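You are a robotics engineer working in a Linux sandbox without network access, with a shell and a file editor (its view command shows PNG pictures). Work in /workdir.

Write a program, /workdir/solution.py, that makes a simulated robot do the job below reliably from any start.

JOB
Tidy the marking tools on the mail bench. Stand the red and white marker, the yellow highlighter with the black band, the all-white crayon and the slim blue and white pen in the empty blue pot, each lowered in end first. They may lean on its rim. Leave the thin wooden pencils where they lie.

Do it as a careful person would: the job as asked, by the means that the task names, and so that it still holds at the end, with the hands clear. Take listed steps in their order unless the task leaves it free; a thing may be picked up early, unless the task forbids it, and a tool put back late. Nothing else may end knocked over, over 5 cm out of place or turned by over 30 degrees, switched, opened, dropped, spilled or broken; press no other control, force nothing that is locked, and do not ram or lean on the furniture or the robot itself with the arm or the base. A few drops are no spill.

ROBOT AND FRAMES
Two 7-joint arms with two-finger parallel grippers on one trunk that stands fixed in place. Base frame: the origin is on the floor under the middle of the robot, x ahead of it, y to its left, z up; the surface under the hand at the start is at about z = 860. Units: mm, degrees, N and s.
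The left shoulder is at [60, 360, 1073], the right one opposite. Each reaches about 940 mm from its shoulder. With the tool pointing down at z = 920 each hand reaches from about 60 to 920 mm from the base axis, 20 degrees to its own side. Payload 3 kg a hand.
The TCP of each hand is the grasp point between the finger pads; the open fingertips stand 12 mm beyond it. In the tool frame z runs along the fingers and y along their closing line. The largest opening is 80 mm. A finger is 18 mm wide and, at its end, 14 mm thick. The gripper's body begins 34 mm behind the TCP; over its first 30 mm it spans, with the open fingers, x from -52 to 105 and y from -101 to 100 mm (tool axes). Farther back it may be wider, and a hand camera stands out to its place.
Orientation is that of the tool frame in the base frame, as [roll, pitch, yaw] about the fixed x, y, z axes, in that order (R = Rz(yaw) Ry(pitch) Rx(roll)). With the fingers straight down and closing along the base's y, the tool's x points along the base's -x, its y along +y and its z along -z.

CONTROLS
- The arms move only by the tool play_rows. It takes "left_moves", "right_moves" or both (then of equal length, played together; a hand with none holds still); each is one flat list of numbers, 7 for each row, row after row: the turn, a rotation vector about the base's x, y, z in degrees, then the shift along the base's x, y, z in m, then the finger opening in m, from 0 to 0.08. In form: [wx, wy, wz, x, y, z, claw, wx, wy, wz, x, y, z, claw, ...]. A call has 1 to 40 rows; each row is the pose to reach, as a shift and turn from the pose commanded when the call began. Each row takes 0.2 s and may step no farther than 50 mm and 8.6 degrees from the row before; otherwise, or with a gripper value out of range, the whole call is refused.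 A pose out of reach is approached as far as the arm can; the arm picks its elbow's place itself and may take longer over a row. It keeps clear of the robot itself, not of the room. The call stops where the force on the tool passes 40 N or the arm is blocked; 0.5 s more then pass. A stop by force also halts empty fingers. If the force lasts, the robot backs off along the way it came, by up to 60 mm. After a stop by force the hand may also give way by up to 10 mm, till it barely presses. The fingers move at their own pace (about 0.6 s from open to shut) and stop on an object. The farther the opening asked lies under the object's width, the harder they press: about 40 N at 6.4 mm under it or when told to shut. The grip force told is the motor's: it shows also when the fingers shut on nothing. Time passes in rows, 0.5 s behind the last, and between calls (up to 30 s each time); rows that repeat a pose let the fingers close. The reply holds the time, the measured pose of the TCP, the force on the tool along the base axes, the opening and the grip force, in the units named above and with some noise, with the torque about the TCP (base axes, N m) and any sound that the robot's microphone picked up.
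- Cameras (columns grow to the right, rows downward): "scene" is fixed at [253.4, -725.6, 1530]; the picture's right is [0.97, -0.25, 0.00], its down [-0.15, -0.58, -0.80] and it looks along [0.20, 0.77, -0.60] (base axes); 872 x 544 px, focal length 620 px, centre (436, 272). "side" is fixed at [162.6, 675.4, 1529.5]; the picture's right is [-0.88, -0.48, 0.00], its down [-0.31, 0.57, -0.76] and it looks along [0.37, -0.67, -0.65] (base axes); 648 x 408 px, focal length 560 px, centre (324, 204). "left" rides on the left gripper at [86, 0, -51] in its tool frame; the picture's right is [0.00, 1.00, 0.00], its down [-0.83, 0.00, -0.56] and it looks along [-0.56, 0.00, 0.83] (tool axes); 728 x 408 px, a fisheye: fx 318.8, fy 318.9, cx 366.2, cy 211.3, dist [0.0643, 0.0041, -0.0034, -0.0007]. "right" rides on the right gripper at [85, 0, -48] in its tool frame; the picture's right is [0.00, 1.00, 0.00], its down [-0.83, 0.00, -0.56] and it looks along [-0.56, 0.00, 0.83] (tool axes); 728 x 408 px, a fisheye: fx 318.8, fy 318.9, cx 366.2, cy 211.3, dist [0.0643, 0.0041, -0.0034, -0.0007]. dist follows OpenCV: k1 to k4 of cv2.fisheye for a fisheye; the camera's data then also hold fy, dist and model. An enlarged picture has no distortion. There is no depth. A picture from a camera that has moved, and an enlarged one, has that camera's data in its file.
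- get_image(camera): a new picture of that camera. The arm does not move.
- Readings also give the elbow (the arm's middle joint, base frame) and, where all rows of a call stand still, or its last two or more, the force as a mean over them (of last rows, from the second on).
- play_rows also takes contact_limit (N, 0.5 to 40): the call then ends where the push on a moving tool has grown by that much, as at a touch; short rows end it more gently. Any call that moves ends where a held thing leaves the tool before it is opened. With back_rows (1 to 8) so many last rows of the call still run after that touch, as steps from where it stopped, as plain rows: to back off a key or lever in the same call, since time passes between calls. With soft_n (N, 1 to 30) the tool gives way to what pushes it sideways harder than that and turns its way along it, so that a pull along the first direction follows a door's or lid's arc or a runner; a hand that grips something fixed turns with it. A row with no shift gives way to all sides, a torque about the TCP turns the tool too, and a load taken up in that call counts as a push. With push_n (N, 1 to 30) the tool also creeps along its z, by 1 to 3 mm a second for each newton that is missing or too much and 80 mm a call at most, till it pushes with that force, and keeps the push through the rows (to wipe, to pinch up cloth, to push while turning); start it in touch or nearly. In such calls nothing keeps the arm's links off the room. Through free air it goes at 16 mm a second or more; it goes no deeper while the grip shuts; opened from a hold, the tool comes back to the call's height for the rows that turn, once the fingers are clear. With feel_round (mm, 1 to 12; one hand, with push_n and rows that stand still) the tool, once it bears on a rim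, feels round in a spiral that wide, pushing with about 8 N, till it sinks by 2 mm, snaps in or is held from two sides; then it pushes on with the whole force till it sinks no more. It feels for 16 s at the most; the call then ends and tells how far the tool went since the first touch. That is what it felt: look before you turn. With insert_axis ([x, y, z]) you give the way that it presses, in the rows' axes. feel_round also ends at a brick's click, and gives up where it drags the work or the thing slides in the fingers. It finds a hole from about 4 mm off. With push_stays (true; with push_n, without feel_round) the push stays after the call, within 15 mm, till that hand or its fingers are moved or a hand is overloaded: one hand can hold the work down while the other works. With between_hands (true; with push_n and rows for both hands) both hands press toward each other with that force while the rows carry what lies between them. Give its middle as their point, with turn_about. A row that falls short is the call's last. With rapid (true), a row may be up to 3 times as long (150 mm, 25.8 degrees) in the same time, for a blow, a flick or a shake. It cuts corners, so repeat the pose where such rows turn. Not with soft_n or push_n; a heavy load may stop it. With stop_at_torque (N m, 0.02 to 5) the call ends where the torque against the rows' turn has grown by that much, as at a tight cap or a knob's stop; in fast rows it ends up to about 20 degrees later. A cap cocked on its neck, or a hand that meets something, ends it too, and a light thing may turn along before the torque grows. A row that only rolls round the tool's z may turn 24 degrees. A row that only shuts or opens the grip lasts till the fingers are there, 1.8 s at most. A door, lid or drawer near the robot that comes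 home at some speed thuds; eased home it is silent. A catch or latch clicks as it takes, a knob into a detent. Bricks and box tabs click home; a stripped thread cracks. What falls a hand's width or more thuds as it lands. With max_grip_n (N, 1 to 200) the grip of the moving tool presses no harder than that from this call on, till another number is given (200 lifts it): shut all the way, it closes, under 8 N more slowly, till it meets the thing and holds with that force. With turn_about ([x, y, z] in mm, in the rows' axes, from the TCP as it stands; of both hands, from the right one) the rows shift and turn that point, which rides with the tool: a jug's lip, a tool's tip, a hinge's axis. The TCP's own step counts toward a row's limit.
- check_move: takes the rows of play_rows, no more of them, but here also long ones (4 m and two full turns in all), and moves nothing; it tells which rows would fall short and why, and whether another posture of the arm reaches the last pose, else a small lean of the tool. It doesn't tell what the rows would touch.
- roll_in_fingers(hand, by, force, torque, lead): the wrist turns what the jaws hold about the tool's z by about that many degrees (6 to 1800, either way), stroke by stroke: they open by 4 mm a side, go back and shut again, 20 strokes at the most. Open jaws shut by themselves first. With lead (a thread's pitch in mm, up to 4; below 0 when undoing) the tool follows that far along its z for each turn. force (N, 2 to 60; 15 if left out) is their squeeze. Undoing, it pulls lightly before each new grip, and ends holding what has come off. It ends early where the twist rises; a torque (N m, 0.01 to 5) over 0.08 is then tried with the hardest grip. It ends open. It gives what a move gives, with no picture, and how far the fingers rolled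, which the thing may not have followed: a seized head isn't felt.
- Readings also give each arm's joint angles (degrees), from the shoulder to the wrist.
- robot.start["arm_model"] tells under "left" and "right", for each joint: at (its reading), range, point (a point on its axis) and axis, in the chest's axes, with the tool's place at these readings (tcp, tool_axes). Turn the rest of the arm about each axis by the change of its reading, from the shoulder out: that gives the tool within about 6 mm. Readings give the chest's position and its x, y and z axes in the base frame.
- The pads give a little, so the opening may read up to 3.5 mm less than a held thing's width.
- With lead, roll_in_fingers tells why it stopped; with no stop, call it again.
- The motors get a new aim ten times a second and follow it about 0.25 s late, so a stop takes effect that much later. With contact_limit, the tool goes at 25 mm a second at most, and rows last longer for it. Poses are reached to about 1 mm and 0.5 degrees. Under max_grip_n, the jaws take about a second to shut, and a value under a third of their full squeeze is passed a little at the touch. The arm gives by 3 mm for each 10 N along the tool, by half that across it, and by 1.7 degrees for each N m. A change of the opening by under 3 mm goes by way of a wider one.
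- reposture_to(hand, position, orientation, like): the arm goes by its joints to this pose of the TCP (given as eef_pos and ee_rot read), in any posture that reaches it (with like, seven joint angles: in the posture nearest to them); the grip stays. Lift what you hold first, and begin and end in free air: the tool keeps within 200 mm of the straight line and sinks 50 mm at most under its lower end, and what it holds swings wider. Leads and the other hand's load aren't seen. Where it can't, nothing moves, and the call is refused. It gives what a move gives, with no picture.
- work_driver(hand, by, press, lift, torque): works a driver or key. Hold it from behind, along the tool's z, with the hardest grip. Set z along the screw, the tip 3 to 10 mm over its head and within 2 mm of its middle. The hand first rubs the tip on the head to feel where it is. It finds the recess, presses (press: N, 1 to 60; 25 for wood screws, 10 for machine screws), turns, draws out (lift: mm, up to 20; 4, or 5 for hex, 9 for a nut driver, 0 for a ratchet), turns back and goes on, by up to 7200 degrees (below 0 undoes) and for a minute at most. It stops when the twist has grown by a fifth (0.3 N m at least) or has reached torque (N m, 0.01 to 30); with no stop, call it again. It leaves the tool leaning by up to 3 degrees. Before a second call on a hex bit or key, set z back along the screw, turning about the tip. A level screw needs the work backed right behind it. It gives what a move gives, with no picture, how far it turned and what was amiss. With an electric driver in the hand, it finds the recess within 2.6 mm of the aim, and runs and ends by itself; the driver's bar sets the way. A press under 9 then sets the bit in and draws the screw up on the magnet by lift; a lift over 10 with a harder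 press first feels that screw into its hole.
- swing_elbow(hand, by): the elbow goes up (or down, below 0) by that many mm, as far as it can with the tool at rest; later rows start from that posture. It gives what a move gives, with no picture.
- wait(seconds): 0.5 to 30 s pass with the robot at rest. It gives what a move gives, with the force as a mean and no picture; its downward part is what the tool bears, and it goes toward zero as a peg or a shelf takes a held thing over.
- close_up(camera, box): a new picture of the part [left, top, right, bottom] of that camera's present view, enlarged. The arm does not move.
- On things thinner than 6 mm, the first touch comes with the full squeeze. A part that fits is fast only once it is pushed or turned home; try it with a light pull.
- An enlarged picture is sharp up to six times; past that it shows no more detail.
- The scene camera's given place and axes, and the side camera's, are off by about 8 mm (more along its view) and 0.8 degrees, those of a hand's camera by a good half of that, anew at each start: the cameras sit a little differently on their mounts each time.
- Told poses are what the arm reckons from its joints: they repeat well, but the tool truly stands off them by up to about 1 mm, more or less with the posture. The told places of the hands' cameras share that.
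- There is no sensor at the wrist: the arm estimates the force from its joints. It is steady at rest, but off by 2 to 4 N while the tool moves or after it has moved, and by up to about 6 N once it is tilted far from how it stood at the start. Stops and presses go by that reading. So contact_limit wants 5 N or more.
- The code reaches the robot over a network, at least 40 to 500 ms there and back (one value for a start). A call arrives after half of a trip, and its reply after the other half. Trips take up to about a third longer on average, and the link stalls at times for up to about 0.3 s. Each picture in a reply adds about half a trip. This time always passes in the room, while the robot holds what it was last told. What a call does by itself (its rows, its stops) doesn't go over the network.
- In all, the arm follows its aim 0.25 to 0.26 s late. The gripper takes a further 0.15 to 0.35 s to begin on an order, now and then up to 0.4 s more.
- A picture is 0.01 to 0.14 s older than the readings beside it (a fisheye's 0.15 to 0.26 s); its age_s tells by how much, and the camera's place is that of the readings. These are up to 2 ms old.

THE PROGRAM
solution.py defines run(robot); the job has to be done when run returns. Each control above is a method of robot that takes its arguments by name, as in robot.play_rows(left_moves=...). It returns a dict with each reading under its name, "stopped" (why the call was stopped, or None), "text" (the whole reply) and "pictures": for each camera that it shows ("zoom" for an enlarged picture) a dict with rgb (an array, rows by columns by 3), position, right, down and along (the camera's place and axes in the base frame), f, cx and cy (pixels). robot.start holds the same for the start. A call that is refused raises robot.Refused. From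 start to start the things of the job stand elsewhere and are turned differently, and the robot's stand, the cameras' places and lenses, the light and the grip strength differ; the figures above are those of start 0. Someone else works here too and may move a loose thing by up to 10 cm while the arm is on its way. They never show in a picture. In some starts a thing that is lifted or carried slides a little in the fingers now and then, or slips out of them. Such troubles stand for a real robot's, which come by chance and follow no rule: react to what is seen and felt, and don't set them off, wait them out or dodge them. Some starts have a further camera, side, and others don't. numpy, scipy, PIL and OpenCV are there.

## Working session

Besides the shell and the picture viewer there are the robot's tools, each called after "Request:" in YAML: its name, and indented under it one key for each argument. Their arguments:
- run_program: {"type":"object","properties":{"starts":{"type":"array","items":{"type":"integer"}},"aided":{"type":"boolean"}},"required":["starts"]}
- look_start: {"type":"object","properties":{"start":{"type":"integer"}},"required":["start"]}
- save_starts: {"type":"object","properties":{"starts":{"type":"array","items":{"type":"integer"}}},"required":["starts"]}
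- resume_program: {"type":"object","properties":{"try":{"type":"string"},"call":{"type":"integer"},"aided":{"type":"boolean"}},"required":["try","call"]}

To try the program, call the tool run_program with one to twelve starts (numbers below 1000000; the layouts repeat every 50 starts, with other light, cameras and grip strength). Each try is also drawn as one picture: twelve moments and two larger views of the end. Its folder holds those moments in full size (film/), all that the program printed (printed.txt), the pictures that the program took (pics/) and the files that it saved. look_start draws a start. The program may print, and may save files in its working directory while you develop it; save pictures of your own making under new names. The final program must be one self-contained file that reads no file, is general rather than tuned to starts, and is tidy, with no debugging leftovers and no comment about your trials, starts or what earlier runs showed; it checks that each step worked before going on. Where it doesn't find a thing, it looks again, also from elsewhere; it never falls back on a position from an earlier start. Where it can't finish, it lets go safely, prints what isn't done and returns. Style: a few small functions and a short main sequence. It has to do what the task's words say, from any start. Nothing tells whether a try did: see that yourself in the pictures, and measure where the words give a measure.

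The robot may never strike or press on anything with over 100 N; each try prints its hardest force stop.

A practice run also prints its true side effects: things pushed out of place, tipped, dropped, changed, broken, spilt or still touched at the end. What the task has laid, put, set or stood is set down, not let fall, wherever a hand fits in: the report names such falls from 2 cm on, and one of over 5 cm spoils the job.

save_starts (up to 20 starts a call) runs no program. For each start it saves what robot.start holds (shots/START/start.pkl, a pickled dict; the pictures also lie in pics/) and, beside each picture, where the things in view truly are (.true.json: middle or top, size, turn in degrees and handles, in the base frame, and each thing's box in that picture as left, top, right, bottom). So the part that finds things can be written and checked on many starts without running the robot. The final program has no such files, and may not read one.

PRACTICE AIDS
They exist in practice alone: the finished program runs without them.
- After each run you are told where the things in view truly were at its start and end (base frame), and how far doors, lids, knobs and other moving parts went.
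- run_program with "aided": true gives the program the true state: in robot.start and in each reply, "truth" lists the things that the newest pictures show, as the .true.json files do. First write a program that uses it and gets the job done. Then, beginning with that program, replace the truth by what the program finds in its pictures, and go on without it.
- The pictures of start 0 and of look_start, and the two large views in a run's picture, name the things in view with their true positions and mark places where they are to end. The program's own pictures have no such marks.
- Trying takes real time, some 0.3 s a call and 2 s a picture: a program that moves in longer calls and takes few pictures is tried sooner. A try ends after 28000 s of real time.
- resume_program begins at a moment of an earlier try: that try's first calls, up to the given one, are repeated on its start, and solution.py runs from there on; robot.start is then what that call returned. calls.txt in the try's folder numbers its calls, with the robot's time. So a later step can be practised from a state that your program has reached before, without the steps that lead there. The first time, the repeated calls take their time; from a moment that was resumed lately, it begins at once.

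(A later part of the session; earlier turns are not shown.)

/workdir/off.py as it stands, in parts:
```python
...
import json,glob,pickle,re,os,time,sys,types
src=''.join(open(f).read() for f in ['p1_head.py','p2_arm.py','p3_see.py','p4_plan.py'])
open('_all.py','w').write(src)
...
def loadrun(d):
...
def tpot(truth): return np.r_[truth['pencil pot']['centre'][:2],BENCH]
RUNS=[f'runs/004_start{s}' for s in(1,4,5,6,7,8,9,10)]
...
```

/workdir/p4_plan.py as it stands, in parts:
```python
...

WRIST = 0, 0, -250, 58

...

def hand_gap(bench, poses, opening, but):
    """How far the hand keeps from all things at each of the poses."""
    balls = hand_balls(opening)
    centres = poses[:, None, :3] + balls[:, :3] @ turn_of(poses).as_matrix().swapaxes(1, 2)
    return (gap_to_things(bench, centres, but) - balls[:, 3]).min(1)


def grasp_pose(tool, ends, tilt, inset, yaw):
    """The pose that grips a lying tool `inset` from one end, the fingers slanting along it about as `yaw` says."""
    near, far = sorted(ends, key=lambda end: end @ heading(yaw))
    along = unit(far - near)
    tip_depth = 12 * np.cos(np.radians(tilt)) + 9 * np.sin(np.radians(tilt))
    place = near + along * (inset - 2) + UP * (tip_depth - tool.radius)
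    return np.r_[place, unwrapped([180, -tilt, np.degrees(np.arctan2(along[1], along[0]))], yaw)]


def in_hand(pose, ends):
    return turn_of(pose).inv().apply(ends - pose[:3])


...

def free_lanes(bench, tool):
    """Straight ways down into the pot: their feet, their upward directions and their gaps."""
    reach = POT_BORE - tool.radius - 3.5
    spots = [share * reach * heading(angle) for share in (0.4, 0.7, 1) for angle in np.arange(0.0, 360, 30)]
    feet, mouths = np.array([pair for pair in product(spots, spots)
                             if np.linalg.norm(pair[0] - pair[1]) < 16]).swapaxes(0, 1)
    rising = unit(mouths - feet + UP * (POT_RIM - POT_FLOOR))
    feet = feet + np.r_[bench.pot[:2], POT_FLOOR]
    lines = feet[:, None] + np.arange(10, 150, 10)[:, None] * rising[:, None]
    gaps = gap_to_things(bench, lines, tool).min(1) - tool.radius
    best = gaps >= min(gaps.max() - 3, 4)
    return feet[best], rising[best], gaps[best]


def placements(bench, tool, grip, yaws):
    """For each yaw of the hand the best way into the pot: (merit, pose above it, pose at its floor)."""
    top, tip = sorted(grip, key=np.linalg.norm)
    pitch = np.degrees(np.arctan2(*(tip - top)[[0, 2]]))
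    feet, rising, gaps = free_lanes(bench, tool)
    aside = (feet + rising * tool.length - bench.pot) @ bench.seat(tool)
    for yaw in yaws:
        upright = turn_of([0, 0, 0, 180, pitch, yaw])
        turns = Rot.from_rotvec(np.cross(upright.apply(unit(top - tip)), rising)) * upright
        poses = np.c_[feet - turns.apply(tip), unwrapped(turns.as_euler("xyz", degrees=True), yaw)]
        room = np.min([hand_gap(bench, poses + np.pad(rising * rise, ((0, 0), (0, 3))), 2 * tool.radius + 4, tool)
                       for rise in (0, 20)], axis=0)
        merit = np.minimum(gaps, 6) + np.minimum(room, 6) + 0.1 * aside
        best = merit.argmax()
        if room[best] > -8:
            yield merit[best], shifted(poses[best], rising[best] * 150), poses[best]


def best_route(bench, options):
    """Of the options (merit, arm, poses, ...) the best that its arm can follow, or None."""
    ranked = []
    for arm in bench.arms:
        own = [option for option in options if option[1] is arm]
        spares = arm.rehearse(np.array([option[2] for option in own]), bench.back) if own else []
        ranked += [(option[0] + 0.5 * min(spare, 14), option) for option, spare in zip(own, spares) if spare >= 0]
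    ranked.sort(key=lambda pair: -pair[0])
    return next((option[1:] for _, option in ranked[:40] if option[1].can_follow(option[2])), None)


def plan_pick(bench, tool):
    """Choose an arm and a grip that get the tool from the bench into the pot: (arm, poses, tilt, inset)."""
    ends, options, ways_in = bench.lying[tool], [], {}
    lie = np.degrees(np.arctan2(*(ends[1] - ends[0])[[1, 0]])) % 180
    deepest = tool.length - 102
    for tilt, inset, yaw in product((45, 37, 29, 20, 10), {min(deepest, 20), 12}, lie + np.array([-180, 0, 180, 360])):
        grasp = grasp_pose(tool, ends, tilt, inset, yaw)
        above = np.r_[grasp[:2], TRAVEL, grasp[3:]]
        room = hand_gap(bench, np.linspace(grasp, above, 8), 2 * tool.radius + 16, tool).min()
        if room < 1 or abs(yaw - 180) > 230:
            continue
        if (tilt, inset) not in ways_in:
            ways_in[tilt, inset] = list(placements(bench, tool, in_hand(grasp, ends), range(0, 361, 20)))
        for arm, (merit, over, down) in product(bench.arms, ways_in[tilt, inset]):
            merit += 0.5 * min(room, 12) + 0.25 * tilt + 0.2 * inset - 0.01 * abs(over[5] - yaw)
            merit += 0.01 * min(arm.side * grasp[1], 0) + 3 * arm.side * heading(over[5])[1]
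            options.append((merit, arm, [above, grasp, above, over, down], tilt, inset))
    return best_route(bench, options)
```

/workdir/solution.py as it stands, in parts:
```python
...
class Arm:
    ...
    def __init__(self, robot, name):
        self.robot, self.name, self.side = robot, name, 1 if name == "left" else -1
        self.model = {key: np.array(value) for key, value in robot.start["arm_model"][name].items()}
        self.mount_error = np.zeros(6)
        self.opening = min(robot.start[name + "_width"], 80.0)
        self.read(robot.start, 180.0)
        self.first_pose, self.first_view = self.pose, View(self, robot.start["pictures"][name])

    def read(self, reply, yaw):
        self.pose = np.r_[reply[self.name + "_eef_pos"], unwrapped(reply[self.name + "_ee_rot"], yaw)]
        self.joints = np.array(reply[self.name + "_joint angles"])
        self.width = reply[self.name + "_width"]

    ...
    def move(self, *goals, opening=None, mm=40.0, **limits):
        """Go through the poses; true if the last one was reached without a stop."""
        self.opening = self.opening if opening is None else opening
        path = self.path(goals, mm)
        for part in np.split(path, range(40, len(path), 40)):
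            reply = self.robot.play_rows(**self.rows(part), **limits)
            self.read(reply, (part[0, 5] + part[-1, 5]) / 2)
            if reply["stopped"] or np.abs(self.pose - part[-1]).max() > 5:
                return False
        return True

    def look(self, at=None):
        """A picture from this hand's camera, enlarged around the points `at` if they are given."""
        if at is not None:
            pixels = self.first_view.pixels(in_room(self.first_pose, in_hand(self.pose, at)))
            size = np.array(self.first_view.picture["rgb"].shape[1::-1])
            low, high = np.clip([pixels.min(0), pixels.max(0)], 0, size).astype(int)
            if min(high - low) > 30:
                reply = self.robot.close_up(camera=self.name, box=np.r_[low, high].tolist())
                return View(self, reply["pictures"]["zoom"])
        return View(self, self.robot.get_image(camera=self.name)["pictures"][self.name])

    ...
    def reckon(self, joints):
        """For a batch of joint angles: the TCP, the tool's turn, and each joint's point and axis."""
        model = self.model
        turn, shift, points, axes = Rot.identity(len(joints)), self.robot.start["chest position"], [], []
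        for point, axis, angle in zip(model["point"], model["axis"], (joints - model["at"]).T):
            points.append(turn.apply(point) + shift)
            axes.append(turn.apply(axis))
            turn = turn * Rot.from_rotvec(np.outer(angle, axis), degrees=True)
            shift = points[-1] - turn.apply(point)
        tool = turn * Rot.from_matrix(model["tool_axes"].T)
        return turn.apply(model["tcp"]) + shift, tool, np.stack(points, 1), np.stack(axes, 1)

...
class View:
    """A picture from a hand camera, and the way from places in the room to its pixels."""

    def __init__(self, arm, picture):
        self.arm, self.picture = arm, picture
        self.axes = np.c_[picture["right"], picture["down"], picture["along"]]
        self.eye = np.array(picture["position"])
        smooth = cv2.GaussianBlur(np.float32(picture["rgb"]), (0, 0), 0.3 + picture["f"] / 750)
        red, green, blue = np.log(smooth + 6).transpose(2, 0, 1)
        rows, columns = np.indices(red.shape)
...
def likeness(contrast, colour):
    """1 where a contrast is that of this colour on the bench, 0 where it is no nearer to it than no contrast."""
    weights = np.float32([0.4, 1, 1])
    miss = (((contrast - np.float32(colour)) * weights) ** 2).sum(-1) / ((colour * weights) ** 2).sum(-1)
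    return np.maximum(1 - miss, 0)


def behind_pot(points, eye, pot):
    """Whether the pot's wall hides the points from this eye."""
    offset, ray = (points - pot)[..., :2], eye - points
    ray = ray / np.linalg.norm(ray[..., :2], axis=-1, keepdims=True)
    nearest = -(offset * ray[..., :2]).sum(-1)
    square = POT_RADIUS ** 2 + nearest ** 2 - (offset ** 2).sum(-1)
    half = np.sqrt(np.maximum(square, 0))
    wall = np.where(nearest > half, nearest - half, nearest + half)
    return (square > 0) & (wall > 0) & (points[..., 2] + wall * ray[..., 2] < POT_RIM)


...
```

```bash
cd /workdir && grep -hE "MOVED|LOST" runs/004*/printed.txt | sort | uniq -c; grep -A9 -m1 "^crayon" runs/004_start5/printed.txt | cut -c1-210 | tail -7
cat > p1_head.py <<'EOF'
"""Stand the marker, the highlighter, the crayon and the pen in the blue pot.

A tool is gripped near one end with the hand tilted, swung upright and lowered till it meets the
pot's floor. All seeing is done with the two hand cameras: the idle hand watches the working one.

Lengths are in mm, angles in degrees. A pose is [x, y, z, roll, pitch, yaw]; a tool's place is the
pair of its ends, cap first; a grip is a tool's place in the frame of the hand that holds it.
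"""
from collections import namedtuple
from itertools import combinations, product

import cv2
import numpy as np
from scipy import ndimage
from scipy.optimize import least_squares
from scipy.spatial.transform import Rotation as Rot

BENCH = 860.0
POT_RADIUS, POT_BORE = 36.0, 33.0
POT_FLOOR, POT_RIM = BENCH + 4, BENCH + 90
PARCEL = np.array([100.0, 140.0, 70.0])
MACHINES = (320, 25), (350, 45), (455, 320)  # from so far behind the bench's front edge they are so high
TRAVEL = BENCH + 215  # a hand this high passes over the filled pot
UP = np.array([0.0, 0.0, 1.0])

# A colour is told by how it differs from the bench's: in log brightness, log red/green and log green/blue.
RED, YELLOW, BLUE = (-0.5, 0.9, -0.1), (-0.1, 0.1, 0.95), (-0.5, -0.28, -0.65)
WHITE, CREAM, BLACK = (0.3, -0.09, -0.21), (0.28, -0.06, -0.11), (-0.9, -0.03, -0.14)
NAVY, CARDBOARD = (-1.0, -0.22, -0.35), (-0.15, 0.16, 0.3)

Rod = namedtuple("Rod", "name length radius joints colours")  # its colours meet at these shares of its length
MARKER = Rod("marker", 135, 8.0, (0.32, 0.56, 0.75), (RED, WHITE, RED, WHITE))
HIGHLIGHTER = Rod("highlighter", 135, 7.5, (0.56, 0.75), (YELLOW, BLACK, YELLOW))
CRAYON = Rod("crayon", 115, 7.0, (0.14, 0.86), (WHITE, CREAM, WHITE))
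PEN = Rod("pen", 135, 4.5, (0.32, 0.56, 0.75), (BLUE, WHITE, BLUE, WHITE))
POT = Rod("pot", POT_RIM - BENCH, POT_RADIUS, (), (NAVY,))
TOOLS = MARKER, HIGHLIGHTER, CRAYON, PEN
SEATS = {MARKER: 205.0, HIGHLIGHTER: 285.0, CRAYON: 65.0, PEN: 135.0}  # each tool's side of the pot


def unit(vectors):
    return vectors / (np.linalg.norm(vectors, axis=-1, keepdims=True) + 1e-12)


def heading(degrees):
    angle = np.radians(degrees)
    return np.stack([np.cos(angle), np.sin(angle), np.zeros_like(angle)], -1)


def bearing(vector):
    return np.degrees(np.arctan2(vector[1], vector[0]))


def turn_of(poses):
    return Rot.from_euler("xyz", np.asarray(poses)[..., 3:], degrees=True)


def unwrapped(angles, yaw):
    """The same roll, pitch and yaw, counted so that the roll is near 180 and the yaw near `yaw`."""
    middle = np.array([180.0, 0.0, yaw])
    return (angles - middle + 180) % 360 - 180 + middle


def shifted(pose, by):
    return pose + np.r_[by, 0, 0, 0]


def in_hand(pose, points):
    return turn_of(pose).inv().apply(points - pose[:3])


def in_room(pose, points):
    return points @ turn_of(pose).as_matrix().T + pose[:3]


def steps_between(start, end, mm=40.0, degrees=7.5):
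    """Poses from one pose (or batch of poses) to another, each within one row of the one before."""
    span = np.atleast_2d(end - start)
    turn = np.abs(span[:, 3]) + np.linalg.norm(span[:, 4:], axis=1)
    count = max(np.linalg.norm(span[:, :3], axis=1).max() / mm, turn.max() / degrees)
    return np.linspace(start, end, int(count) + 2)[1:]
EOF
cat > p2_arm.py <<'EOF'


# ---------------------------------------------------------------- arms

def finger_balls(opening):
    """Balls (x, y, z, radius) that fill out the fingers, in the hand's frame."""
    return [(x, side * (opening / 2 + y), z, 7) for side in (-1, 1) for x in (-4, 4)
            for y, z in ((7, 7), (7, -3), (13, -14), (19, -24), (19, -32))]


def hand_balls(opening):
    body = [(0, y, -60, 26) for y in range(-78, 79, 26)] + [(0, y, -47, 13) for y in (-90, 90)]
    fittings = [(-40, -9, -55, 16), (-40, 9, -55, 16), (93, 0, -69, 23)]
    wrist = [(0, -55, -125, 48), (0, 55, -125, 48), (0, 0, -180, 58), (0, 0, -250, 58)]
    return np.array(finger_balls(opening) + body + fittings + wrist, float)


class Arm:
    """One arm: its latest readings, its moves, its camera and a model of its joints."""

    def __init__(self, robot, name):
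        self.robot, self.name, self.side = robot, name, 1 if name == "left" else -1
        self.model = {key: np.array(value) for key, value in robot.start["arm_model"][name].items()}
        self.mount_error, self.bench_colour = np.zeros(6), np.zeros(3)
        self.opening = 80.0
        self.read(robot.start, 180.0)
        self.first_pose, self.first_view = self.pose, View(self, robot.start["pictures"][name])

    def read(self, reply, yaw):
        self.pose = np.r_[reply[self.name + "_eef_pos"], unwrapped(reply[self.name + "_ee_rot"], yaw)]
        self.joints = np.array(reply[self.name + "_joint angles"])
        self.width = reply[self.name + "_width"]

    def holds(self, tool):
        return -6 < self.width - 2 * tool.radius < 3

    def path(self, goals, *step):
        corners = np.array([self.pose, *goals])
        legs = [steps_between(start, end, *step) for start, end in zip(corners, corners[1:])]
        return np.concatenate(legs + [corners[-1:]] * 3)

    def rows(self, path):
        turns = (turn_of(path) * turn_of(self.pose).inv()).as_rotvec(degrees=True)
        for before, turn in zip(turns, turns[1:]):  # count on past half a turn
            turn[:] = min(turn, turn - 360 * unit(turn), key=lambda same: np.linalg.norm(same - before))
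        rows = np.c_[turns, (path - self.pose)[:, :3] / 1000, np.full(len(path), self.opening / 1000)]
        return {self.name + "_moves": rows.ravel().tolist()}

    def move(self, *goals, opening=None, mm=40.0, **limits):
        """Go through the poses; true if the last one was reached without a stop."""
        self.opening = self.opening if opening is None else opening
        path = self.path(goals, mm)
        for part in np.split(path, range(22, len(path), 22)):
            reply = self.robot.play_rows(**self.rows(part), **limits)
            self.read(reply, (part[0, 5] + part[-1, 5]) / 2)
            if reply["stopped"] or np.abs(self.pose - part[-1]).max() > 6:
                return False
        return True

    def look(self, at=None):
        """A picture from this hand's camera, enlarged around the points `at` if they are given."""
        if at is not None:
            pixels = self.first_view.pixels(in_room(self.first_pose, in_hand(self.pose, at)))
            low, high = np.clip([pixels.min(0), pixels.max(0)], 0, self.first_view.image.shape[1::-1]).astype(int)
            if min(high - low) > 30:
                reply = self.robot.close_up(camera=self.name, box=np.r_[low, high].tolist())
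                return View(self, reply["pictures"]["zoom"])
        return View(self, self.robot.get_image(camera=self.name)["pictures"][self.name])

    def can_follow(self, goals):
        try:
            return "short" not in self.robot.check_move(**self.rows(self.path(goals, 200.0, 30.0)))["text"]
        except self.robot.Refused:
            return False

    def reckon(self, joints):
        """For a batch of joint angles: the TCP, the hand's turn, and each joint's point and axis."""
        model = self.model
        turn, shift, points, axes = Rot.identity(len(joints)), self.robot.start["chest position"], [], []
        for point, axis, angle in zip(model["point"], model["axis"], (joints - model["at"]).T):
            points.append(turn.apply(point) + shift)
            axes.append(turn.apply(axis))
            turn = turn * Rot.from_rotvec(np.outer(angle, axis), degrees=True)
            shift = points[-1] - turn.apply(point)
        hand = turn * Rot.from_matrix(model["tool_axes"].T)
        return turn.apply(model["tcp"]) + shift, hand, np.stack(points, 1), np.stack(axes, 1)

    def rehearse(self, routes):
        """For each route the least room that a joint keeps to its limit; below 0 if it can't be followed."""
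        joints = np.tile(self.joints, (len(routes), 1))
        low, high = self.model["range"].T
        corners = [np.tile(self.pose, (len(routes), 1)), *np.swapaxes(routes, 0, 1)]
        spare = np.full(len(routes), 90.0)
        for goal in np.concatenate([steps_between(a, b, 50.0, 12.0) for a, b in zip(corners, corners[1:])]):
            before, aim = joints, turn_of(goal)
            for _ in range(3):
                tcp, turn, points, axes = self.reckon(joints)
                error = np.c_[goal[:, :3] - tcp, (aim * turn.inv()).as_rotvec() * 300]
                effect = np.concatenate([np.cross(axes, tcp[:, None] - points), axes * 300], 2)
                step = effect @ np.linalg.solve(effect.swapaxes(1, 2) @ effect + 20 * np.eye(6), error[..., None])
                joints = np.clip(joints + np.degrees(step[..., 0]), low, high)
            spare = np.minimum(spare, np.minimum(joints - low, high - joints).min(1))
            spare[(np.linalg.norm(error, axis=1) > 12) | (np.abs(joints - before).max(1) > 35)] = -90
        return spare
EOF
cat > p3_see.py <<'EOF'


# ---------------------------------------------------------------- cameras

class View:
    """A picture from a hand camera, and the way from places in the room to its pixels."""

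    def __init__(self, arm, picture):
        self.arm, self.picture = arm, picture
        self.eye, self.axes = np.array(picture["position"]), np.c_[picture["right"], picture["down"], picture["along"]]
        smooth = cv2.GaussianBlur(np.float32(picture["rgb"]), (0, 0), 0.3 + picture["f"] / 750)
        red, green, blue = np.log(smooth + 6).transpose(2, 0, 1)
        rows, columns = np.indices(red.shape)
        seen = np.float32(np.hypot(columns - picture["cx"], rows - picture["cy"]) < 1.15 * picture["f"])
        for *centre, radius in finger_balls(arm.width):
            circle = in_room(arm.pose, centre) + (radius + 3) * heading(np.arange(0.0, 360, 45)) @ self.axes.T
            cv2.fillConvexPoly(seen, np.int32(self.pixels(circle)), 0)
        self.image = np.dstack([(red + green + blue) / 3, red - green, green - blue, seen])

    def pixels(self, points):
        picture, error = self.picture, self.arm.mount_error
        local = ((points - self.eye) @ self.axes - error[:3]) @ Rot.from_rotvec(error[3:], degrees=True).as_matrix()
        flat = local[..., :2] / np.maximum(local[..., 2:], 1)
        if picture.get("model") == "fisheye":
            slope = np.hypot(flat[..., :1], flat[..., 1:]) + 1e-9
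            angle = np.arctan(slope)
            flat *= angle * np.polyval([*picture["dist"][::-1], 1], angle ** 2) / slope
        return flat * [picture["f"], picture.get("fy", picture["f"])] + [picture["cx"], picture["cy"]]

    def sample(self, points):
        """The colours at a table of points, and whether each is in view."""
        values = cv2.remap(self.image, np.float32(self.pixels(points)), None, cv2.INTER_LINEAR)
        return values[..., :3] - np.float32(self.arm.bench_colour), values[..., 3] > 0.99

    def across(self, points, ways):
        """At points on an edge: the colour just before it, the contrast to that beyond, and the trust in both."""
        pixel = np.linalg.norm(points - self.eye, axis=-1, keepdims=True) / self.picture["f"]
        steps = ways * (pixel + np.resize([0.4, 1.3, 2.2], points.shape[-2])[:, None])
        (before, seen), (beyond, seen_too) = self.sample(points - steps), self.sample(points + steps)
        return before, before - beyond, (seen & seen_too) * np.minimum(1.2 / pixel[..., 0], 1) ** 3


def plane(height):
    """A table of points 2 mm apart over the whole working area; x grows by row and y by column."""
    x, y = np.mgrid[160:860:2.0, -700:700:2.0]
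    return np.dstack([x, y, np.full_like(x, height)])


def grain(view, grid):
    colour, seen = view.sample(grid)
    fine = cv2.GaussianBlur(colour[..., 0], (0, 0), 1) - cv2.GaussianBlur(colour[..., 0], (0, 0), 4)
    return np.where(seen & (np.linalg.norm(grid - view.eye, axis=-1) < 650), np.tanh(fine / 0.06), np.nan)


def matched_spots(first, second, grid, half=16, reach=10):
    """Pairs of points of the grid at which two views show the same patch of grain."""
    pairs, wide = [], half + reach
    for row, column in product(*(range(wide, size - wide, half) for size in grid.shape[:2])):
        patch = first[row - half:row + half + 1, column - half:column + half + 1]
        window = second[row - wide:row + wide + 1, column - wide:column + wide + 1]
        if np.isfinite(patch.sum() + window.sum()):
            match = cv2.matchTemplate(window, patch, cv2.TM_CCOEFF_NORMED)
            peak = np.maximum(match - match.max() + 0.15, 0)
            if match.max() > 0.7 and peak[1:-1, 1:-1].sum() > 0.999 * peak.sum():
                shift = 2 * (np.array(ndimage.center_of_mass(peak)) - reach)
                pairs.append((grid[row, column], grid[row, column] + np.r_[shift, 0]))
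    return np.reshape(pairs, (-1, 2, 3))


def calibrate(arms, views):
    """Find how the cameras sit on their mounts, since all views must agree on where the bench's grain lies,
    and what colour the bench has for each."""
    def corrected(index, points, errors):
        view, error = views[index], errors[index]
        eye = view.eye + view.axes @ error[:3]
        rays = Rot.from_rotvec(view.axes @ error[3:], degrees=True).apply(points - view.eye)
        return (eye + rays * (BENCH - eye[2]) / rays[:, 2:])[:, :2]

    def misfit(unknown):
        mounts, postures = np.split(unknown.reshape(-1, 6), [len(arms)])
        errors = mounts[[arms.index(view.arm) for view in views]] + postures
        gaps = [corrected(a, spots[:, 0], errors) - corrected(b, spots[:, 1], errors) for a, b, spots in matches]
        return np.concatenate([*gaps, mounts / np.repeat([5, 0.5], 3), postures / np.repeat([0.6, 0.1], 3)], None)

    grid = plane(BENCH)
    grains = [grain(view, grid) for view in views]
    matches = [(a, b, matched_spots(grains[a], grains[b], grid)) for a, b in combinations(range(len(views)), 2)]
    matches = [match for match in matches if len(match[2])]
    unknown = np.zeros(6 * (len(arms) + len(views)))
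    for tolerance in 3, 0.5:
        unknown = least_squares(misfit, unknown, loss="cauchy", f_scale=tolerance, max_nfev=25).x
    for arm, error in zip(arms, unknown.reshape(-1, 6)):
        colours = [views[index].sample(points[None])[0][0] for *pair, spots in matches
                   for index, points in zip(pair, spots.swapaxes(0, 1)) if views[index].arm is arm]
        arm.mount_error += error
        arm.bench_colour += np.median(np.concatenate(colours), axis=0)


# ---------------------------------------------------------------- finding things

SHARES = np.arange(0.025, 1, 0.05)
ARC = heading(np.linspace(-45, 45, 6))


def climb(score, seeds, spread, enough):
    """Random search from the best seeds on: the best parameters, or None if they don't score enough."""
    pool, dice = np.atleast_2d(seeds), np.random.default_rng(0)
    for shrink in np.geomspace(1, 0.06, 12):
        best = pool[np.argsort(-score(pool))[:int(5 + 50 * shrink)]]
        pool = np.r_[best, dice.choice(best, 400) + dice.normal(size=(400, len(spread))) * spread * shrink]
    scores = score(pool)
    return pool[scores.argmax()] if scores.max() >= enough else None


def peaks(scores, grid, count):
    rows, columns = np.nonzero(scores == ndimage.maximum_filter(scores, 7))
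    return grid[rows, columns, :2][np.argsort(-scores[rows, columns])[:count]]


def likeness(contrast, colour):
    """1 where a contrast is that of this colour on the bench, 0 where it is no nearer to it than no contrast."""
    weights = np.float32([0.4, 1, 1])
    miss = (((contrast - np.float32(colour)) * weights) ** 2).sum(-1) / ((colour * weights) ** 2).sum(-1)
    return np.maximum(1 - miss, 0)


def behind_pot(points, eye, pot):
    """Whether the pot's wall hides the points from this eye."""
    offset, ray = (points - pot)[..., :2], eye - points
    ray = ray / np.linalg.norm(ray[..., :2], axis=-1, keepdims=True)
    nearest = -(offset * ray[..., :2]).sum(-1)
    square = POT_RADIUS ** 2 + nearest ** 2 - (offset ** 2).sum(-1)
    half = np.sqrt(np.maximum(square, 0))
    wall = np.where(nearest > half, nearest - half, nearest + half)
    return (square > 0) & (wall > 0) & (points[..., 2] + wall * ray[..., 2] < POT_RIM)


def outline(rod, places, eye):
    """The edges that this eye sees of a rod, for a batch of places: points on them, the way across each,
    its weight, and the colours before and beyond it."""
    along = unit(places[:, 1:] - places[:, :1])
    across = unit(np.cross(along, places[:, :1] - eye))
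    facing = np.cross(along, across)
    colours = np.array([*rod.colours, (0, 0, 0)])
    middle = places[:, :1] + along * rod.length * SHARES[:, None]
    spread = np.linalg.norm(np.cross(along, unit(middle - eye)), axis=-1, keepdims=True)
    bands = colours[np.searchsorted(rod.joints, SHARES)]
    edges = [(middle + side * across * rod.radius, side * across, spread, bands, 0) for side in (-1, 1)]
    for band, share in enumerate((0, *rod.joints, 1), -1):
        middle, sign = places[:, :1] + along * rod.length * share, 1 if share else -1
        way = sign * np.cross(unit(middle - eye), across)
        bulge = facing if 0 < share < 1 else facing * np.sign((facing * way).sum(-1, keepdims=True))
        arc = rod.radius * (ARC[:, :1] * bulge + ARC[:, 1:2] * across)
        edges.append((middle + arc, way, 1, *colours[[band, band + 1]][::sign]))
    return [np.concatenate(parts, 1) for parts in zip(*(np.broadcast_arrays(*edge) for edge in edges))]


def rod_score(views, rod, places, on_bench=False, weigh=lambda points, eye: 1):
    """How well the views show the rod at each of a batch of places: 0 by chance, 0.75 at best."""
    total = count = 0
    for view in views:
        points, ways, weight, own, other = outline(rod, places, view.eye)
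        own, other = own[0], other[0]
        colour, contrast, trust = view.across(points, ways)
        miss = np.linalg.norm((colour - own) * [0.12, 1, 1], axis=-1) / (0.2 + 0.35 * np.hypot(*own.T[1:]))
        plain = np.exp(-miss ** 2) * (0.2 + 0.8 * np.tanh(np.linalg.norm(contrast, axis=-1) / 0.35))
        match = np.where(on_bench | other.any(-1), (plain + 2 * likeness(1.2 * contrast, own - other)) / 3, plain)
        total += ((match - 0.25) * weight[..., 0] * trust * weigh(points, view.eye)).mean(1)
        count += trust.mean(1)
    return total / np.maximum(count, 0.7)


def find_lying(views, tool, pot, near=None):
    """The place of a tool that lies on the bench, or None. It is sought everywhere, or only `near` a place."""
    def places(spots):
        middle = np.insert(spots[..., :2], 2, BENCH + tool.radius, axis=-1)
        return middle[..., None, :] + heading(spots[..., 2:]) * [[tool.length / 2], [-tool.length / 2]]

    def score(spots):
        return rod_score(views, tool, places(spots), True, lambda points, eye: ~behind_pot(points, eye, pot))

    seeds = lying_seeds(views, tool) if near is None else np.r_[near.mean(0)[:2], bearing(near[0] - near[1])]
    best = climb(score, seeds, [6, 6, 4], 0.15)
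    return None if best is None else places(best)


def lying_seeds(views, tool):
    """Every way (x, y, heading) in which the tool could lie with its cap on a spot of the cap's colour."""
    grid, spots, turns = plane(BENCH + tool.radius), [], np.arange(0.0, 360, 6)
    for view in views:
        colour, seen = view.sample(grid)
        around = (cv2.medianBlur(np.uint8(colour.clip(-2, 2) * 60 + 128.5), 31) - np.float32(128)) / 60
        spots += [*peaks(cv2.GaussianBlur(likeness(colour - around, tool.colours[0]) * seen, (0, 0), 2), grid, 20)]
    to_middle = heading(turns)[:, :2] * tool.length * (tool.joints[0] - 1) / 2
    return np.concatenate([np.c_[spot + to_middle, turns] for spot in spots])


def find_held(views, tool, pose, grip):
    """The grip on a tool that may have slid and turned between the pads, or None."""
    def grips(slips):
        return grip @ Rot.from_euler("y", slips[..., 3:], degrees=True).as_matrix() + slips[..., None, :3]

    def score(slips):
        return rod_score(views, tool, in_room(pose, grips(slips))) - np.abs(slips) @ [0.002, 0.01, 0.002, 0.001]

    seeds = list(product(range(-12, 13, 4), [0], range(-12, 13, 4), range(-30, 31, 2)))
    best = climb(score, seeds, [3, 2, 3, 2], 0.05)
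    return None if best is None else grips(best[None])[0] * [1, 0, 1]


def find_standing(views, tool, pot, others):
    """The place of a tool that stands in the pot beside the `others`, or None."""
    def places(leans):  # offsets from the pot's middle at its floor and at its rim; the foot's height; which end is up
        foot = np.c_[leans[:, :2] + pot[:2], POT_FLOOR + leans[:, 4]]
        top = foot + tool.length * unit(np.insert(leans[:, 2:4] + pot[:2], 2, POT_RIM, axis=1) - foot)
        return np.where(leans[:, 5, None, None] > 0, np.stack([top, foot], 1), np.stack([foot, top], 1))

    def weigh(points, eye):  # it is dark deep in the pot
        return np.clip((points[..., 2] - POT_FLOOR - 20) / 40, 0, 2) * ~behind_pot(points, eye, pot)

    def score(leans):
        ends = places(leans)
        line = ends[:, :1] + SHARES[:, None] * (ends[:, 1:] - ends[:, :1])
        overlap = sum(np.maximum(tool.radius - 3 - gap_to_rod(line, *other).min(1), 0) for other in others.items())
        overlap += np.maximum(np.linalg.norm(leans[:, :4].reshape(-1, 2, 2), axis=-1) - reach - 2, 0).sum(1)
        return rod_score(views, tool, ends, weigh=weigh) - 0.03 * overlap - 0.003 * np.abs(leans[:, 4])

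    reach = POT_BORE - tool.radius
    spots = [spot for spot in product(np.arange(-27.5, 28, 5.5), repeat=2) if np.hypot(*spot) < reach + 1]
    seeds = [(*foot, *mouth, 1, end) for foot, mouth, end in product(spots[::2], spots, (-1, 1))]
    best = climb(score, seeds, [8, 8, 3, 3, 3, 0], 0.1)
    return None if best is None else places(best[None])[0]


def find_pot(views):
    """The middle of the pot's foot, found by its blue rim, or None."""
    def score(spots):
        rim, total, count = np.insert(spots, 2, POT_RIM, axis=1)[:, None] + ring * (POT_RADIUS - 0.4), 0, 0
        for view in views:
            colour, contrast, trust = view.across(rim, ring)
            total += (blueness(colour) * blueness(contrast) * trust).mean(1)
            count += trust.mean(1)
        return total / np.maximum(count, 0.7)

    def blueness(colour):
        return np.clip(colour[..., 1:].sum(-1) / -0.7, 0, 1)

    ring, grid, seeds = heading(np.arange(0.0, 360, 5)), plane(POT_RIM), []
    off_rim = np.hypot(*np.ogrid[-42:43:2, -42:43:2]) - POT_RADIUS
    kernel = np.where(off_rim < 0, 1, -0.85) * (np.abs(off_rim) < 6)
    for view in views:
        colour, seen = view.sample(grid)
        seeds += [*peaks(cv2.filter2D(blueness(colour) * seen, -1, kernel), grid, 10)]
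    best = climb(score, seeds, [3, 3], 0.25)
    return None if best is None else np.r_[best, BENCH]


def pot_in_place(view, pot):
    """Whether a view from the side shows the pot where it is thought to be."""
    def score(shifts):
        return rod_score([view], POT, pot + np.pad(shifts, ((0, 0), (0, 1)))[:, None] + [0 * UP, POT.length * UP])

    best = climb(score, [0, 0], [5, 5], 0.15)
    return best is not None and np.linalg.norm(np.cross(np.r_[best, 0], unit(pot - view.eye))) < 7


def find_obstacles(views):
    """Boxes (lowest corner, highest corner) around the parcel and the machines at the back of the bench."""
    def share(grid, test):
        samples = [view.sample(grid) for view in views]
        return sum(test(colour) * seen for colour, seen in samples) / (sum(seen for _, seen in samples) + 0.5)

    grid = plane(BENCH)
    bare = share(grid, lambda colour: np.linalg.norm(colour * [0.1, 1, 1], axis=-1) < 0.15)
    rows = bare[:, np.abs(grid[0, :, 1]) < 400].mean(1)
    front = grid[np.argmax(ndimage.minimum_filter1d(rows, 7) > 0.6 * rows.max()), 0, 0] - 6
    grid = plane(BENCH + PARCEL[2])
    brown = share(grid, lambda colour: likeness(colour, CARDBOARD)) ** 2 * (grid[..., 0] > front + 60)
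    middle = np.r_[peaks(ndimage.uniform_filter(brown, np.int32(PARCEL[:2] / 2)), grid, 1)[0], BENCH]
    half = PARCEL * [0.5, 0.5, 1] + 5
    machines = [([front + depth, -2000, 0], [2000, 2000, BENCH + height]) for depth, height in MACHINES]
    return np.array([(middle - half, middle + half), *machines])
EOF
python3 - <<'EOF'
s=open('/workdir/p4_plan.py').read()
a=s.index('WRIST = 0'); b=s.index('def hand_gap')
s=s[:a]+'''def gap_to_rod(points, rod, ends):
    along = unit(ends[1] - ends[0])
    nearest = ends[0] + np.clip((points - ends[0]) @ along, 4, rod.length - 4)[..., None] * along
    return np.linalg.norm(points - nearest, axis=-1) - rod.radius


def gap_to_things(bench, points, but):
    """Distance from each point to the nearest thing on the bench, the tool `but` aside."""
    off_wall = np.linalg.norm(points[..., :2] - bench.pot[:2], axis=-1) - POT_RADIUS
    gaps = [np.hypot(off_wall, np.maximum(points[..., 2] - POT_RIM, 0))]
    gaps += [np.linalg.norm(points - points.clip(*box), axis=-1) for box in bench.obstacles]
    gaps += [gap_to_rod(points, tool, ends) for tool, ends in {**bench.lying, **bench.standing}.items() if tool != but]
    return np.min(gaps, axis=0)


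'''+s[b:]
a=s.index('def in_hand'); b=s.index('def free_lanes')
s=s[:a]+s[b:]
s=s.replace("np.degrees(np.arctan2(along[1], along[0]))","bearing(along)")
s=s.replace("@ bench.seat(tool)","@ heading(seat)").replace("def placements(bench, tool, grip, yaws):","def placements(bench, tool, grip, seat, yaws):")
s=s.replace("in_hand(grasp, ends), range(0, 361, 20))","in_hand(grasp, ends), SEATS[tool], range(0, 361, 20))")
s=s.replace("for option in own]), bench.back)","for option in own]))")
s=s.replace("np.degrees(np.arctan2(*(ends[1] - ends[0])[[1, 0]])) % 180","bearing(ends[1] - ends[0]) % 180")
s=s.replace("2 * tool.radius + 16","2 * tool.radius + 18")
s+='''

def plan_place(bench, arm, tool, grip, seat, yaws):
    """Choose how the held tool goes into the pot: the poses above it and at its floor, or None."""
    plan = best_route(bench, [(merit + 3 * arm.side * heading(over[5])[1], arm, [over, down])
                              for merit, over, down in placements(bench, tool, grip, seat, yaws)])
    return plan and plan[1]
'''
open('/workdir/p4_plan.py','w').write(s)
EOF
cat > p5_job.py <<'EOF'


# ---------------------------------------------------------------- the job

class Bench:
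    """The two arms, and where things were last seen."""

    def __init__(self, robot):
        self.arms = [Arm(robot, "left"), Arm(robot, "right")]
        self.pot, self.obstacles, self.lying, self.standing = None, [], {}, {}

    def other(self, arm):
        return self.arms[1 - self.arms.index(arm)]

    def around_pot(self, radius, height):
        return self.pot + list(product((-radius, radius), (-radius, radius), (0, height)))


def park(bench, arm):
    """Lift the hand and take it out to its own side, from where it looks across the bench."""
    aside = 480 if bench.pot is None else max(480, arm.side * bench.pot[1] + 340)
    rest = np.array([400, arm.side * aside, BENCH + 310, 180, 33, 180 - 90 * arm.side])
    arm.move(shifted(arm.pose, UP * max(TRAVEL - arm.pose[2], 0)))
    return arm.move(rest)


def survey(bench, turn):
    """Look over the whole bench with both hands, from other places at each `turn`, and find all things anew."""
    views, offset = [], min(turn, 1) * 50 * heading(140.0 * turn)
    for arm in bench.arms:
        park(bench, bench.other(arm))
        for x, y, height, pitch, yaw in (480, 160, 340, -22, 0), (540, 400, 320, -25, 70), (620, 150, 280, -34, -20), (450, 330, 300, -20, -90):
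            arm.move(shifted([x, y * arm.side, BENCH + height, 180, pitch, 180 + yaw * arm.side], offset), opening=80)
            views.append(arm.look())
    park(bench, bench.arms[-1])
    if turn == 0:
        calibrate(bench.arms, views)
    bench.pot, bench.obstacles, bench.lying = find_pot(views), find_obstacles(views), {}
    if bench.pot is not None:
        places = {tool: find_lying(views, tool, bench.pot) for tool in TOOLS}
        bench.lying = {tool: place for tool, place in places.items() if place is not None}
        look_into_pot(bench, bench.arms[int(bench.pot[1] < 0)])


def look_into_pot(bench, arm):
    """From three sides, see where the pot is and how the tools stand in it; true if the pot was found."""
    views, ahead = [], bearing(bench.pot - arm.model["point"][0])
    for yaw in (ahead + np.array([100, 220, 340]))[::arm.side]:
        arm.move(np.r_[bench.pot + 50 * heading(yaw) + 260 * UP, 180, 0, yaw], opening=80)
        views.append(arm.look(bench.around_pot(70, 140)))
    park(bench, arm)
    pot, bench.standing = find_pot(views), {}
    if pot is None:
        return False
    bench.pot = pot
    for tool in TOOLS:
        place = None if tool in bench.lying else find_standing(views, tool, pot, bench.standing)
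        if place is not None:
            bench.standing[tool] = place
    return True


def pick(bench, arm, tool, above, tilt, inset):
    """Come down on the tool, looking again at each stage, and lift it: the grip on it, or None."""
    ends = bench.lying[tool]
    if not arm.move(above, opening=2 * tool.radius + 18):
        return None
    if not pot_in_place(bench.other(arm).look(bench.around_pot(70, 140)), bench.pot):
        return None
    for height, tolerance in (70, 12), (0, 8), (None, 6):
        seen = find_lying([arm.look()], tool, bench.pot, near=ends)
        if seen is None or np.linalg.norm(seen - ends, axis=1).max() > tolerance:
            return None
        if height is not None:
            ends = seen
            goal = shifted(grasp_pose(tool, ends, tilt, inset, above[5]), UP * height)
            arm.move(goal, contact_limit=8)
            if np.linalg.norm(arm.pose[:3] - goal[:3]) > 4:
                return None
    arm.move(opening=0)
    grip = in_hand(arm.pose, ends) * [1, 0, 1]
    if arm.holds(tool):
        arm.move(shifted(arm.pose, UP * (TRAVEL - arm.pose[2])))
    return grip if arm.holds(tool) else None


def lower_in(arm, tool, grip, over, down):
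    """Lower the tool till it touches. Let go if that is at the pot's floor, else bring it back up."""
    rising = unit((over - down)[:3])
    if not arm.move(over):
        return False
    arm.move(shifted(down, -8 * rising), contact_limit=7)
    if not arm.holds(tool) or (arm.pose - down)[:3] @ rising > 15:
        arm.move(over, mm=15)
        return False
    arm.move(opening=2 * tool.radius + 5)
    arm.move(shifted(arm.pose, 60 * rising), mm=10)
    arm.move(over)
    return True


def stand(bench, arm, tool, grip):
    """Stand the held tool in the pot; when something is amiss, look into the pot and try another way in."""
    other = bench.other(arm)
    for seat in SEATS[tool] + np.array([0, 60, -60, 180]):
        way = plan_place(bench, arm, tool, grip, seat, range(0, 361, 20))
        if way and arm.move(way[0]) and arm.holds(tool):
            views = arm.look(), other.look(bench.around_pot(70, 300))
            seen = find_held(views, tool, arm.pose, grip)
            if seen is not None and pot_in_place(views[1], bench.pot):
                grip, way = seen, plan_place(bench, arm, tool, seen, seat, [arm.pose[5]])
                if way and lower_in(arm, tool, grip, *way):
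                    return True
        park(bench, arm)
        if not arm.holds(tool):
            return False
        look_into_pot(bench, other)
    return False


def tidy(bench, tool):
    """Take one tool from the bench to the pot; true if it is then seen standing there."""
    plan = plan_pick(bench, tool)
    if plan is None:
        return False
    arm, (above, grasp, *_), tilt, inset = plan
    grip = pick(bench, arm, tool, above, tilt, inset)
    if grip is not None and stand(bench, arm, tool, grip):
        del bench.lying[tool]
        return look_into_pot(bench, arm) and len(bench.standing) + len(bench.lying) == len(TOOLS)
    if arm.holds(tool) and arm.move(above):
        arm.move(grasp, contact_limit=8)
    arm.move(opening=2 * tool.radius + 18)
    park(bench, arm)
    return False


def run(robot):
    bench, tries = Bench(robot), dict.fromkeys(TOOLS, 0)
    for turn in range(8):
        survey(bench, turn)
        while bench.lying:
            tool = min(bench.lying, key=lambda tool: tries[tool] // 2)
            tries[tool] += 1
            if not tidy(bench, tool):
                break
        if len(bench.standing) == len(TOOLS):
            return
    print("Not done: not seen standing in the pot:", ", ".join(tool.name for tool in TOOLS if tool not in bench.standing))
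EOF
cat > dev.py <<'EOF'


# ======== development wrapper (not part of the final file)
import json as _json, sys as _sys, time as _time
_LOG=[]; _TRUTH={}; _ARMS=[]; _out=open('trace.txt','w'); _S={'score':None,'t':0,'n':0}
_TN={MARKER:'marker',HIGHLIGHTER:'highlighter',CRAYON:'lumber crayon',PEN:'pen'}
np.set_printoptions(precision=1,suppress=True,linewidth=200)
def _p(*a): print('[%d %.0fs]'%(_S['n'],_S['t']),*a,file=_out,flush=True)
def _c(n): return np.array(_TRUTH[n]['centre']) if n in _TRUTH else np.full(3,np.nan)
class _Spy:
    def __init__(s,r): s.r=r; s.start=r.start; s.Refused=r.Refused
    def __getattr__(s,n):
        def f(**k):
            _S['n']+=1
            r=getattr(s.r,n)(**k); _S['t']=r.get('time',_S['t'])
            _TRUTH.update({t['name']:t for t in r.get('truth',[])})
            if n=='check_move' and 'short' in r['text']: _p('      check:',r['text'][:200])
            if n=='play_rows' and (r['stopped'] or 'heard' in r['text']): _p('      stop:',(r['stopped'] or '')[:110],[l for l in r['text'].split('\n') if 'heard' in l])
            return r
        return f
_look=Arm.look
def _look2(self,at=None):
    v=_look(self,at); fr=_sys._getframe(1); tool=fr.f_locals.get('tool'); grip=fr.f_locals.get('grip')
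    _LOG.append(dict(tag=fr.f_code.co_name+(' '+tool.name if tool else ''),arm=self.name,n=_S['n'],grip=None if grip is None else grip.tolist(),poses={self.name:self.pose.tolist()},widths={self.name:self.width},truth={k:t for k,t in _TRUTH.items() if k in [*_TN.values(),'pencil pot','sample parcel']}))
    _json.dump(_LOG,open('log.json','w')); return v
Arm.look=_look2
_move=Arm.move
def _move2(self,*g,**k):
    ok=_move(self,*g,**k)
    if not ok: _p('      move fell short in',_sys._getframe(1).f_code.co_name,self.name,self.pose,'off',self.pose-g[-1] if g else '',self.joints,'w',self.width)
    return ok
Arm.move=_move2
_climb=climb
def climb(score,seeds,spread,enough):
    b=_climb(score,seeds,spread,-9); _S['score']=s=round(float(score(b[None])[0]),2); _S['best']=b
    return b if s>=enough else None
def _wrap(name,say):
    f=globals()[name]
    def g(*a,**k):
        r=f(*a,**k); _p(say(r,*a,**k)); return r
    globals()[name]=g
def _err(r,tool): return 'NONE %s'%_S['best'] if r is None else 'at %s err %s'%(r.mean(0),r.mean(0)-_c(_TN[tool]))
def _cal(r,arms,views): np.save('cal.npy',[np.r_[a.mount_error,a.bench_colour] for a in arms]); return 'calibrate %s'%[(a.mount_error,a.bench_colour.round(2).tolist()) for a in arms]
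_wrap('calibrate',_cal)
_wrap('find_lying',lambda r,v,tool,pot,near=None:'  lying%s %s %s %s'%('' if near is None else ' near',tool.name,_S['score'],_err(r,tool)))
_wrap('find_standing',lambda r,v,tool,*a:'  standing %s %s %s %s'%(tool.name,_S['score'],_err(r,tool),_S['best']))
_wrap('find_held',lambda r,v,tool,pose,grip:'  held %s %s %s %s'%(tool.name,_S['score'],_err(None if r is None else in_room(pose,r),tool),_S['best']))
_wrap('find_pot',lambda r,v:'  pot %s %s'%(_S['score'],'NONE' if r is None else 'at %s err %s'%(r[:2],(r-_c('pencil pot'))[:2])))
_wrap('pot_in_place',lambda r,v,pot:'  inplace %s %s %s true %s'%(r,_S['score'],_S['best'],(_c('pencil pot')-pot)[:2]))
_wrap('find_obstacles',lambda r,v:'  parcel at %s err %s front err %.0f'%(r[0].mean(0)[:2],(r[0].mean(0)-_c('sample parcel'))[:2],r[1,0,0]-MACHINES[0][0]-_c('sample parcel')[0]+294))
_wrap('plan_pick',lambda r,b,tool:'PLAN %s %s'%(tool.name,r and (r[0].name,r[2],r[3],r[1][1].round(),r[1][-1].round())))
_wrap('plan_place',lambda r,b,arm,tool,grip,*a:'  place %s'%(r and (r[1].round(),'room %.1f'%hand_gap(b,r[1][None],2*tool.radius+4,tool)[0],'gap %.1f'%(gap_to_things(b,np.linspace(*in_room(r[1],grip),20),tool).min()-tool.radius)),))
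_wrap('pick',lambda r,b,arm,*a:'  pick %s w %s'%('FAILED' if r is None else 'ok',arm.width))
_wrap('lower_in',lambda r,*a:'  lower %s'%('ok' if r else 'FAILED'))
_wrap('tidy',lambda r,b,tool:'tidy %s %s'%(tool.name,'ok' if r else 'FAILED'))
_run=run
def run(robot):
    _run(_Spy(robot)); _p('END cpu %.0f'%_time.process_time())
EOF
cat > mk.sh <<'EOF'
cat p1_head.py p2_arm.py p3_see.py p4_plan.py p5_job.py > final.py
if [ "$1" = final ]; then cp final.py solution.py; else cat final.py dev.py > solution.py; fi
python3 -m py_compile solution.py; wc -l final.py
EOF
sed -i "s/'p4_plan.py'\]/'p4_plan.py','p5_job.py']/" off.py; sh mk.sh
cat > t11.py <<'EOF'
from off import *
_cl=_all.climb; S={}
def cl(score,seeds,spread,enough):
    b=_cl(score,seeds,spread,-9); S['s']=round(float(score(b[None])[0]),2); S['b']=b; return b
_all.climb=cl
for d in RUNS:
    arms,V=loadrun(d); t=time.process_time()
    for a in arms: a.bench_colour=np.zeros(3)
    calibrate(arms,V[:6]); T=V[5].truth; pc=np.array(T['sample parcel']['centre']); t=time.process_time()-t
    r=find_obstacles(V[:6]); pot=find_pot(V[:6]); o='%s t%.1f parcel %s front %.0f pot %s %s'%(d[-7:],t,(r[0].mean(0)-pc)[:2],r[1,0,0]-320-pc[0]+294,(pot-tpot(T))[:2].round(1),S['s'])
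    for v in V:
        if v.tag.split()[0] in('obs',): o+=' | %d %.2f %s'%(pot_in_place(v,tpot(v.truth)),S['s'],S['b'].round())
    print(o)
EOF
python3 t11.py
```

```text
      4 LOST
   down 65 96.6 True  30.4 rel [27. -0. 39.] [542.0, 80.0, 867.0] 98.0 0 [860.0, 875.0] pot [347. 136.]  []
   shut 66 97.7 True  12.3 rel [28. -0. 38.] [542.0, 80.0, 868.0] 98.0 2 [860.0, 875.0] pot [347. 136.]  []
   lift 67 99.8 False nd): the held thing left the tool; the commanded pose is now the  0.0 rel [-148.   10.  148.] [559.0, 35.0, 866.0] 97.0 90 [860.0, 873.0] pot [347. 136.] (array([ 34.3,  30.8,  13.1,  76.5
   hi 68 103.6 True  0.0 rel [157. 250. 154.] [559.0, 35.0, 866.0] 97.0 90 [860.0, 873.0] pot [347. 136.]  []
LOST
crayon left 45 13 [565. -11. 874. 180. -45.  97.] [353. 158. 967. 191.  46.  68.]
   up 74 114.7 True  29.8 rel [-115.   -1.  181.] [559.0, 35.0, 866.0] 97.0 90 [860.0, 873.0] pot [347. 136.]  []
719 final.pyTraceback (most recent call last):
  File "/workdir/t11.py", line 2, in <module>
    _cl=_all.climb; S={}
        ^^^^
NameError: name '_all' is not defined. Did you mean: 'all'?
```

```bash
cd /workdir && sed -i 's/^from off import \*/from off import *\nimport _all/' t11.py && python3 t11.py; grep -E "left the tool" runs/004*/printed.txt | sed 's/nd): the held.*now the//; s/pot \[.*array/ /' | cut -c1-230
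```

```text
_start1 t2.1 parcel [-4.  2.] front 0 pot [ 1.1 -0.6] 0.68 | 0 0.21 [-3. 23.] | 1 0.23 [ 1. -7.] | 0 0.20 [-3. 25.]
_start4 t2.8 parcel [-2.  6.] front 0 pot [1.9 2.1] 0.67 | 0 0.32 [-5. 21.] | 1 0.22 [-1. -5.] | 0 0.26 [-4. 21.] | 0 0.24 [-4. 20.]
_start5 t2.3 parcel [-6.  4.] front -2 pot [-0.6  0.3] 0.73 | 1 0.22 [-2. -3.] | 1 0.19 [-2. -4.] | 1 0.25 [-2.  9.] | 1 0.24 [-2. 10.]
_start6 t2.4 parcel [-4.  2.] front -2 pot [-1.  -1.2] 0.6 | 1 0.32 [ 0. -6.] | 1 0.29 [ 0. -7.] | 0 0.27 [ 1. 25.] | 0 0.26 [ 1. 26.]
_start7 t2.3 parcel [-4.  4.] front 0 pot [ 0.4 -1.3] 0.77 | 1 0.25 [-4.  3.] | 1 0.25 [-3.  3.] | 1 0.23 [-3.  4.]
_start8 t2.3 parcel [-4.  4.] front -2 pot [-0.6 -0.2] 0.68 | 1 0.34 [-1.  6.] | 1 0.24 [-2. -3.] | 1 0.34 [-1.  6.] | 1 0.31 [-0.  6.]
_start9 t2.6 parcel [-4.  2.] front -2 pot [-0.4 -0.2] 0.64 | 1 0.30 [-2. -8.] | 1 0.24 [-3.  5.] | 1 0.22 [-3.  5.] | 0 0.15 [ -4. -39.]
start10 t2.4 parcel [-4.  4.] front -2 pot [-1.1  1.3] 0.67 | 1 0.30 [ 1. -6.] | 1 0.26 [-2.  3.] | 0 0.27 [-1. 22.]
runs/004_start5/printed.txt:   lift 67 99.8 False   0.0 rel [-148.   10.  148.] [559.0, 35.0, 866.0] 97.0 90 [860.0, 873.0]  ([ 549.,   34., 1076.,  180.,  -45.,   98.])) []
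runs/004_start5/printed.txt:   lift 81 123.2 False   0.0 rel [-127.   -3.  169.] [558.0, 16.0, 866.0] 97.0 30 [857.0, 876.0]  ([ 564.,  -11., 1076.,  180.,  -44.,   96.])) []
runs/004_start6/printed.txt:   lift 23 38.5 False a 0.0 rel [-115.   -1.  177.] [369.0, 48.0, 868.0] 170.0 0 [860.0, 876.0]  ([ 326.,   54., 1075.,  180.,  -45.,  349.])) []
runs/004_start8/printed.txt:   hi 46 71.5 False a 0.0 rel [-84.  14. 203.] [476.0, -439.0, 867.0] -63.0 0 [860.0, 875.0]  ([ 457., -378., 1078.,  180.,  -39.,  298.])) []
```

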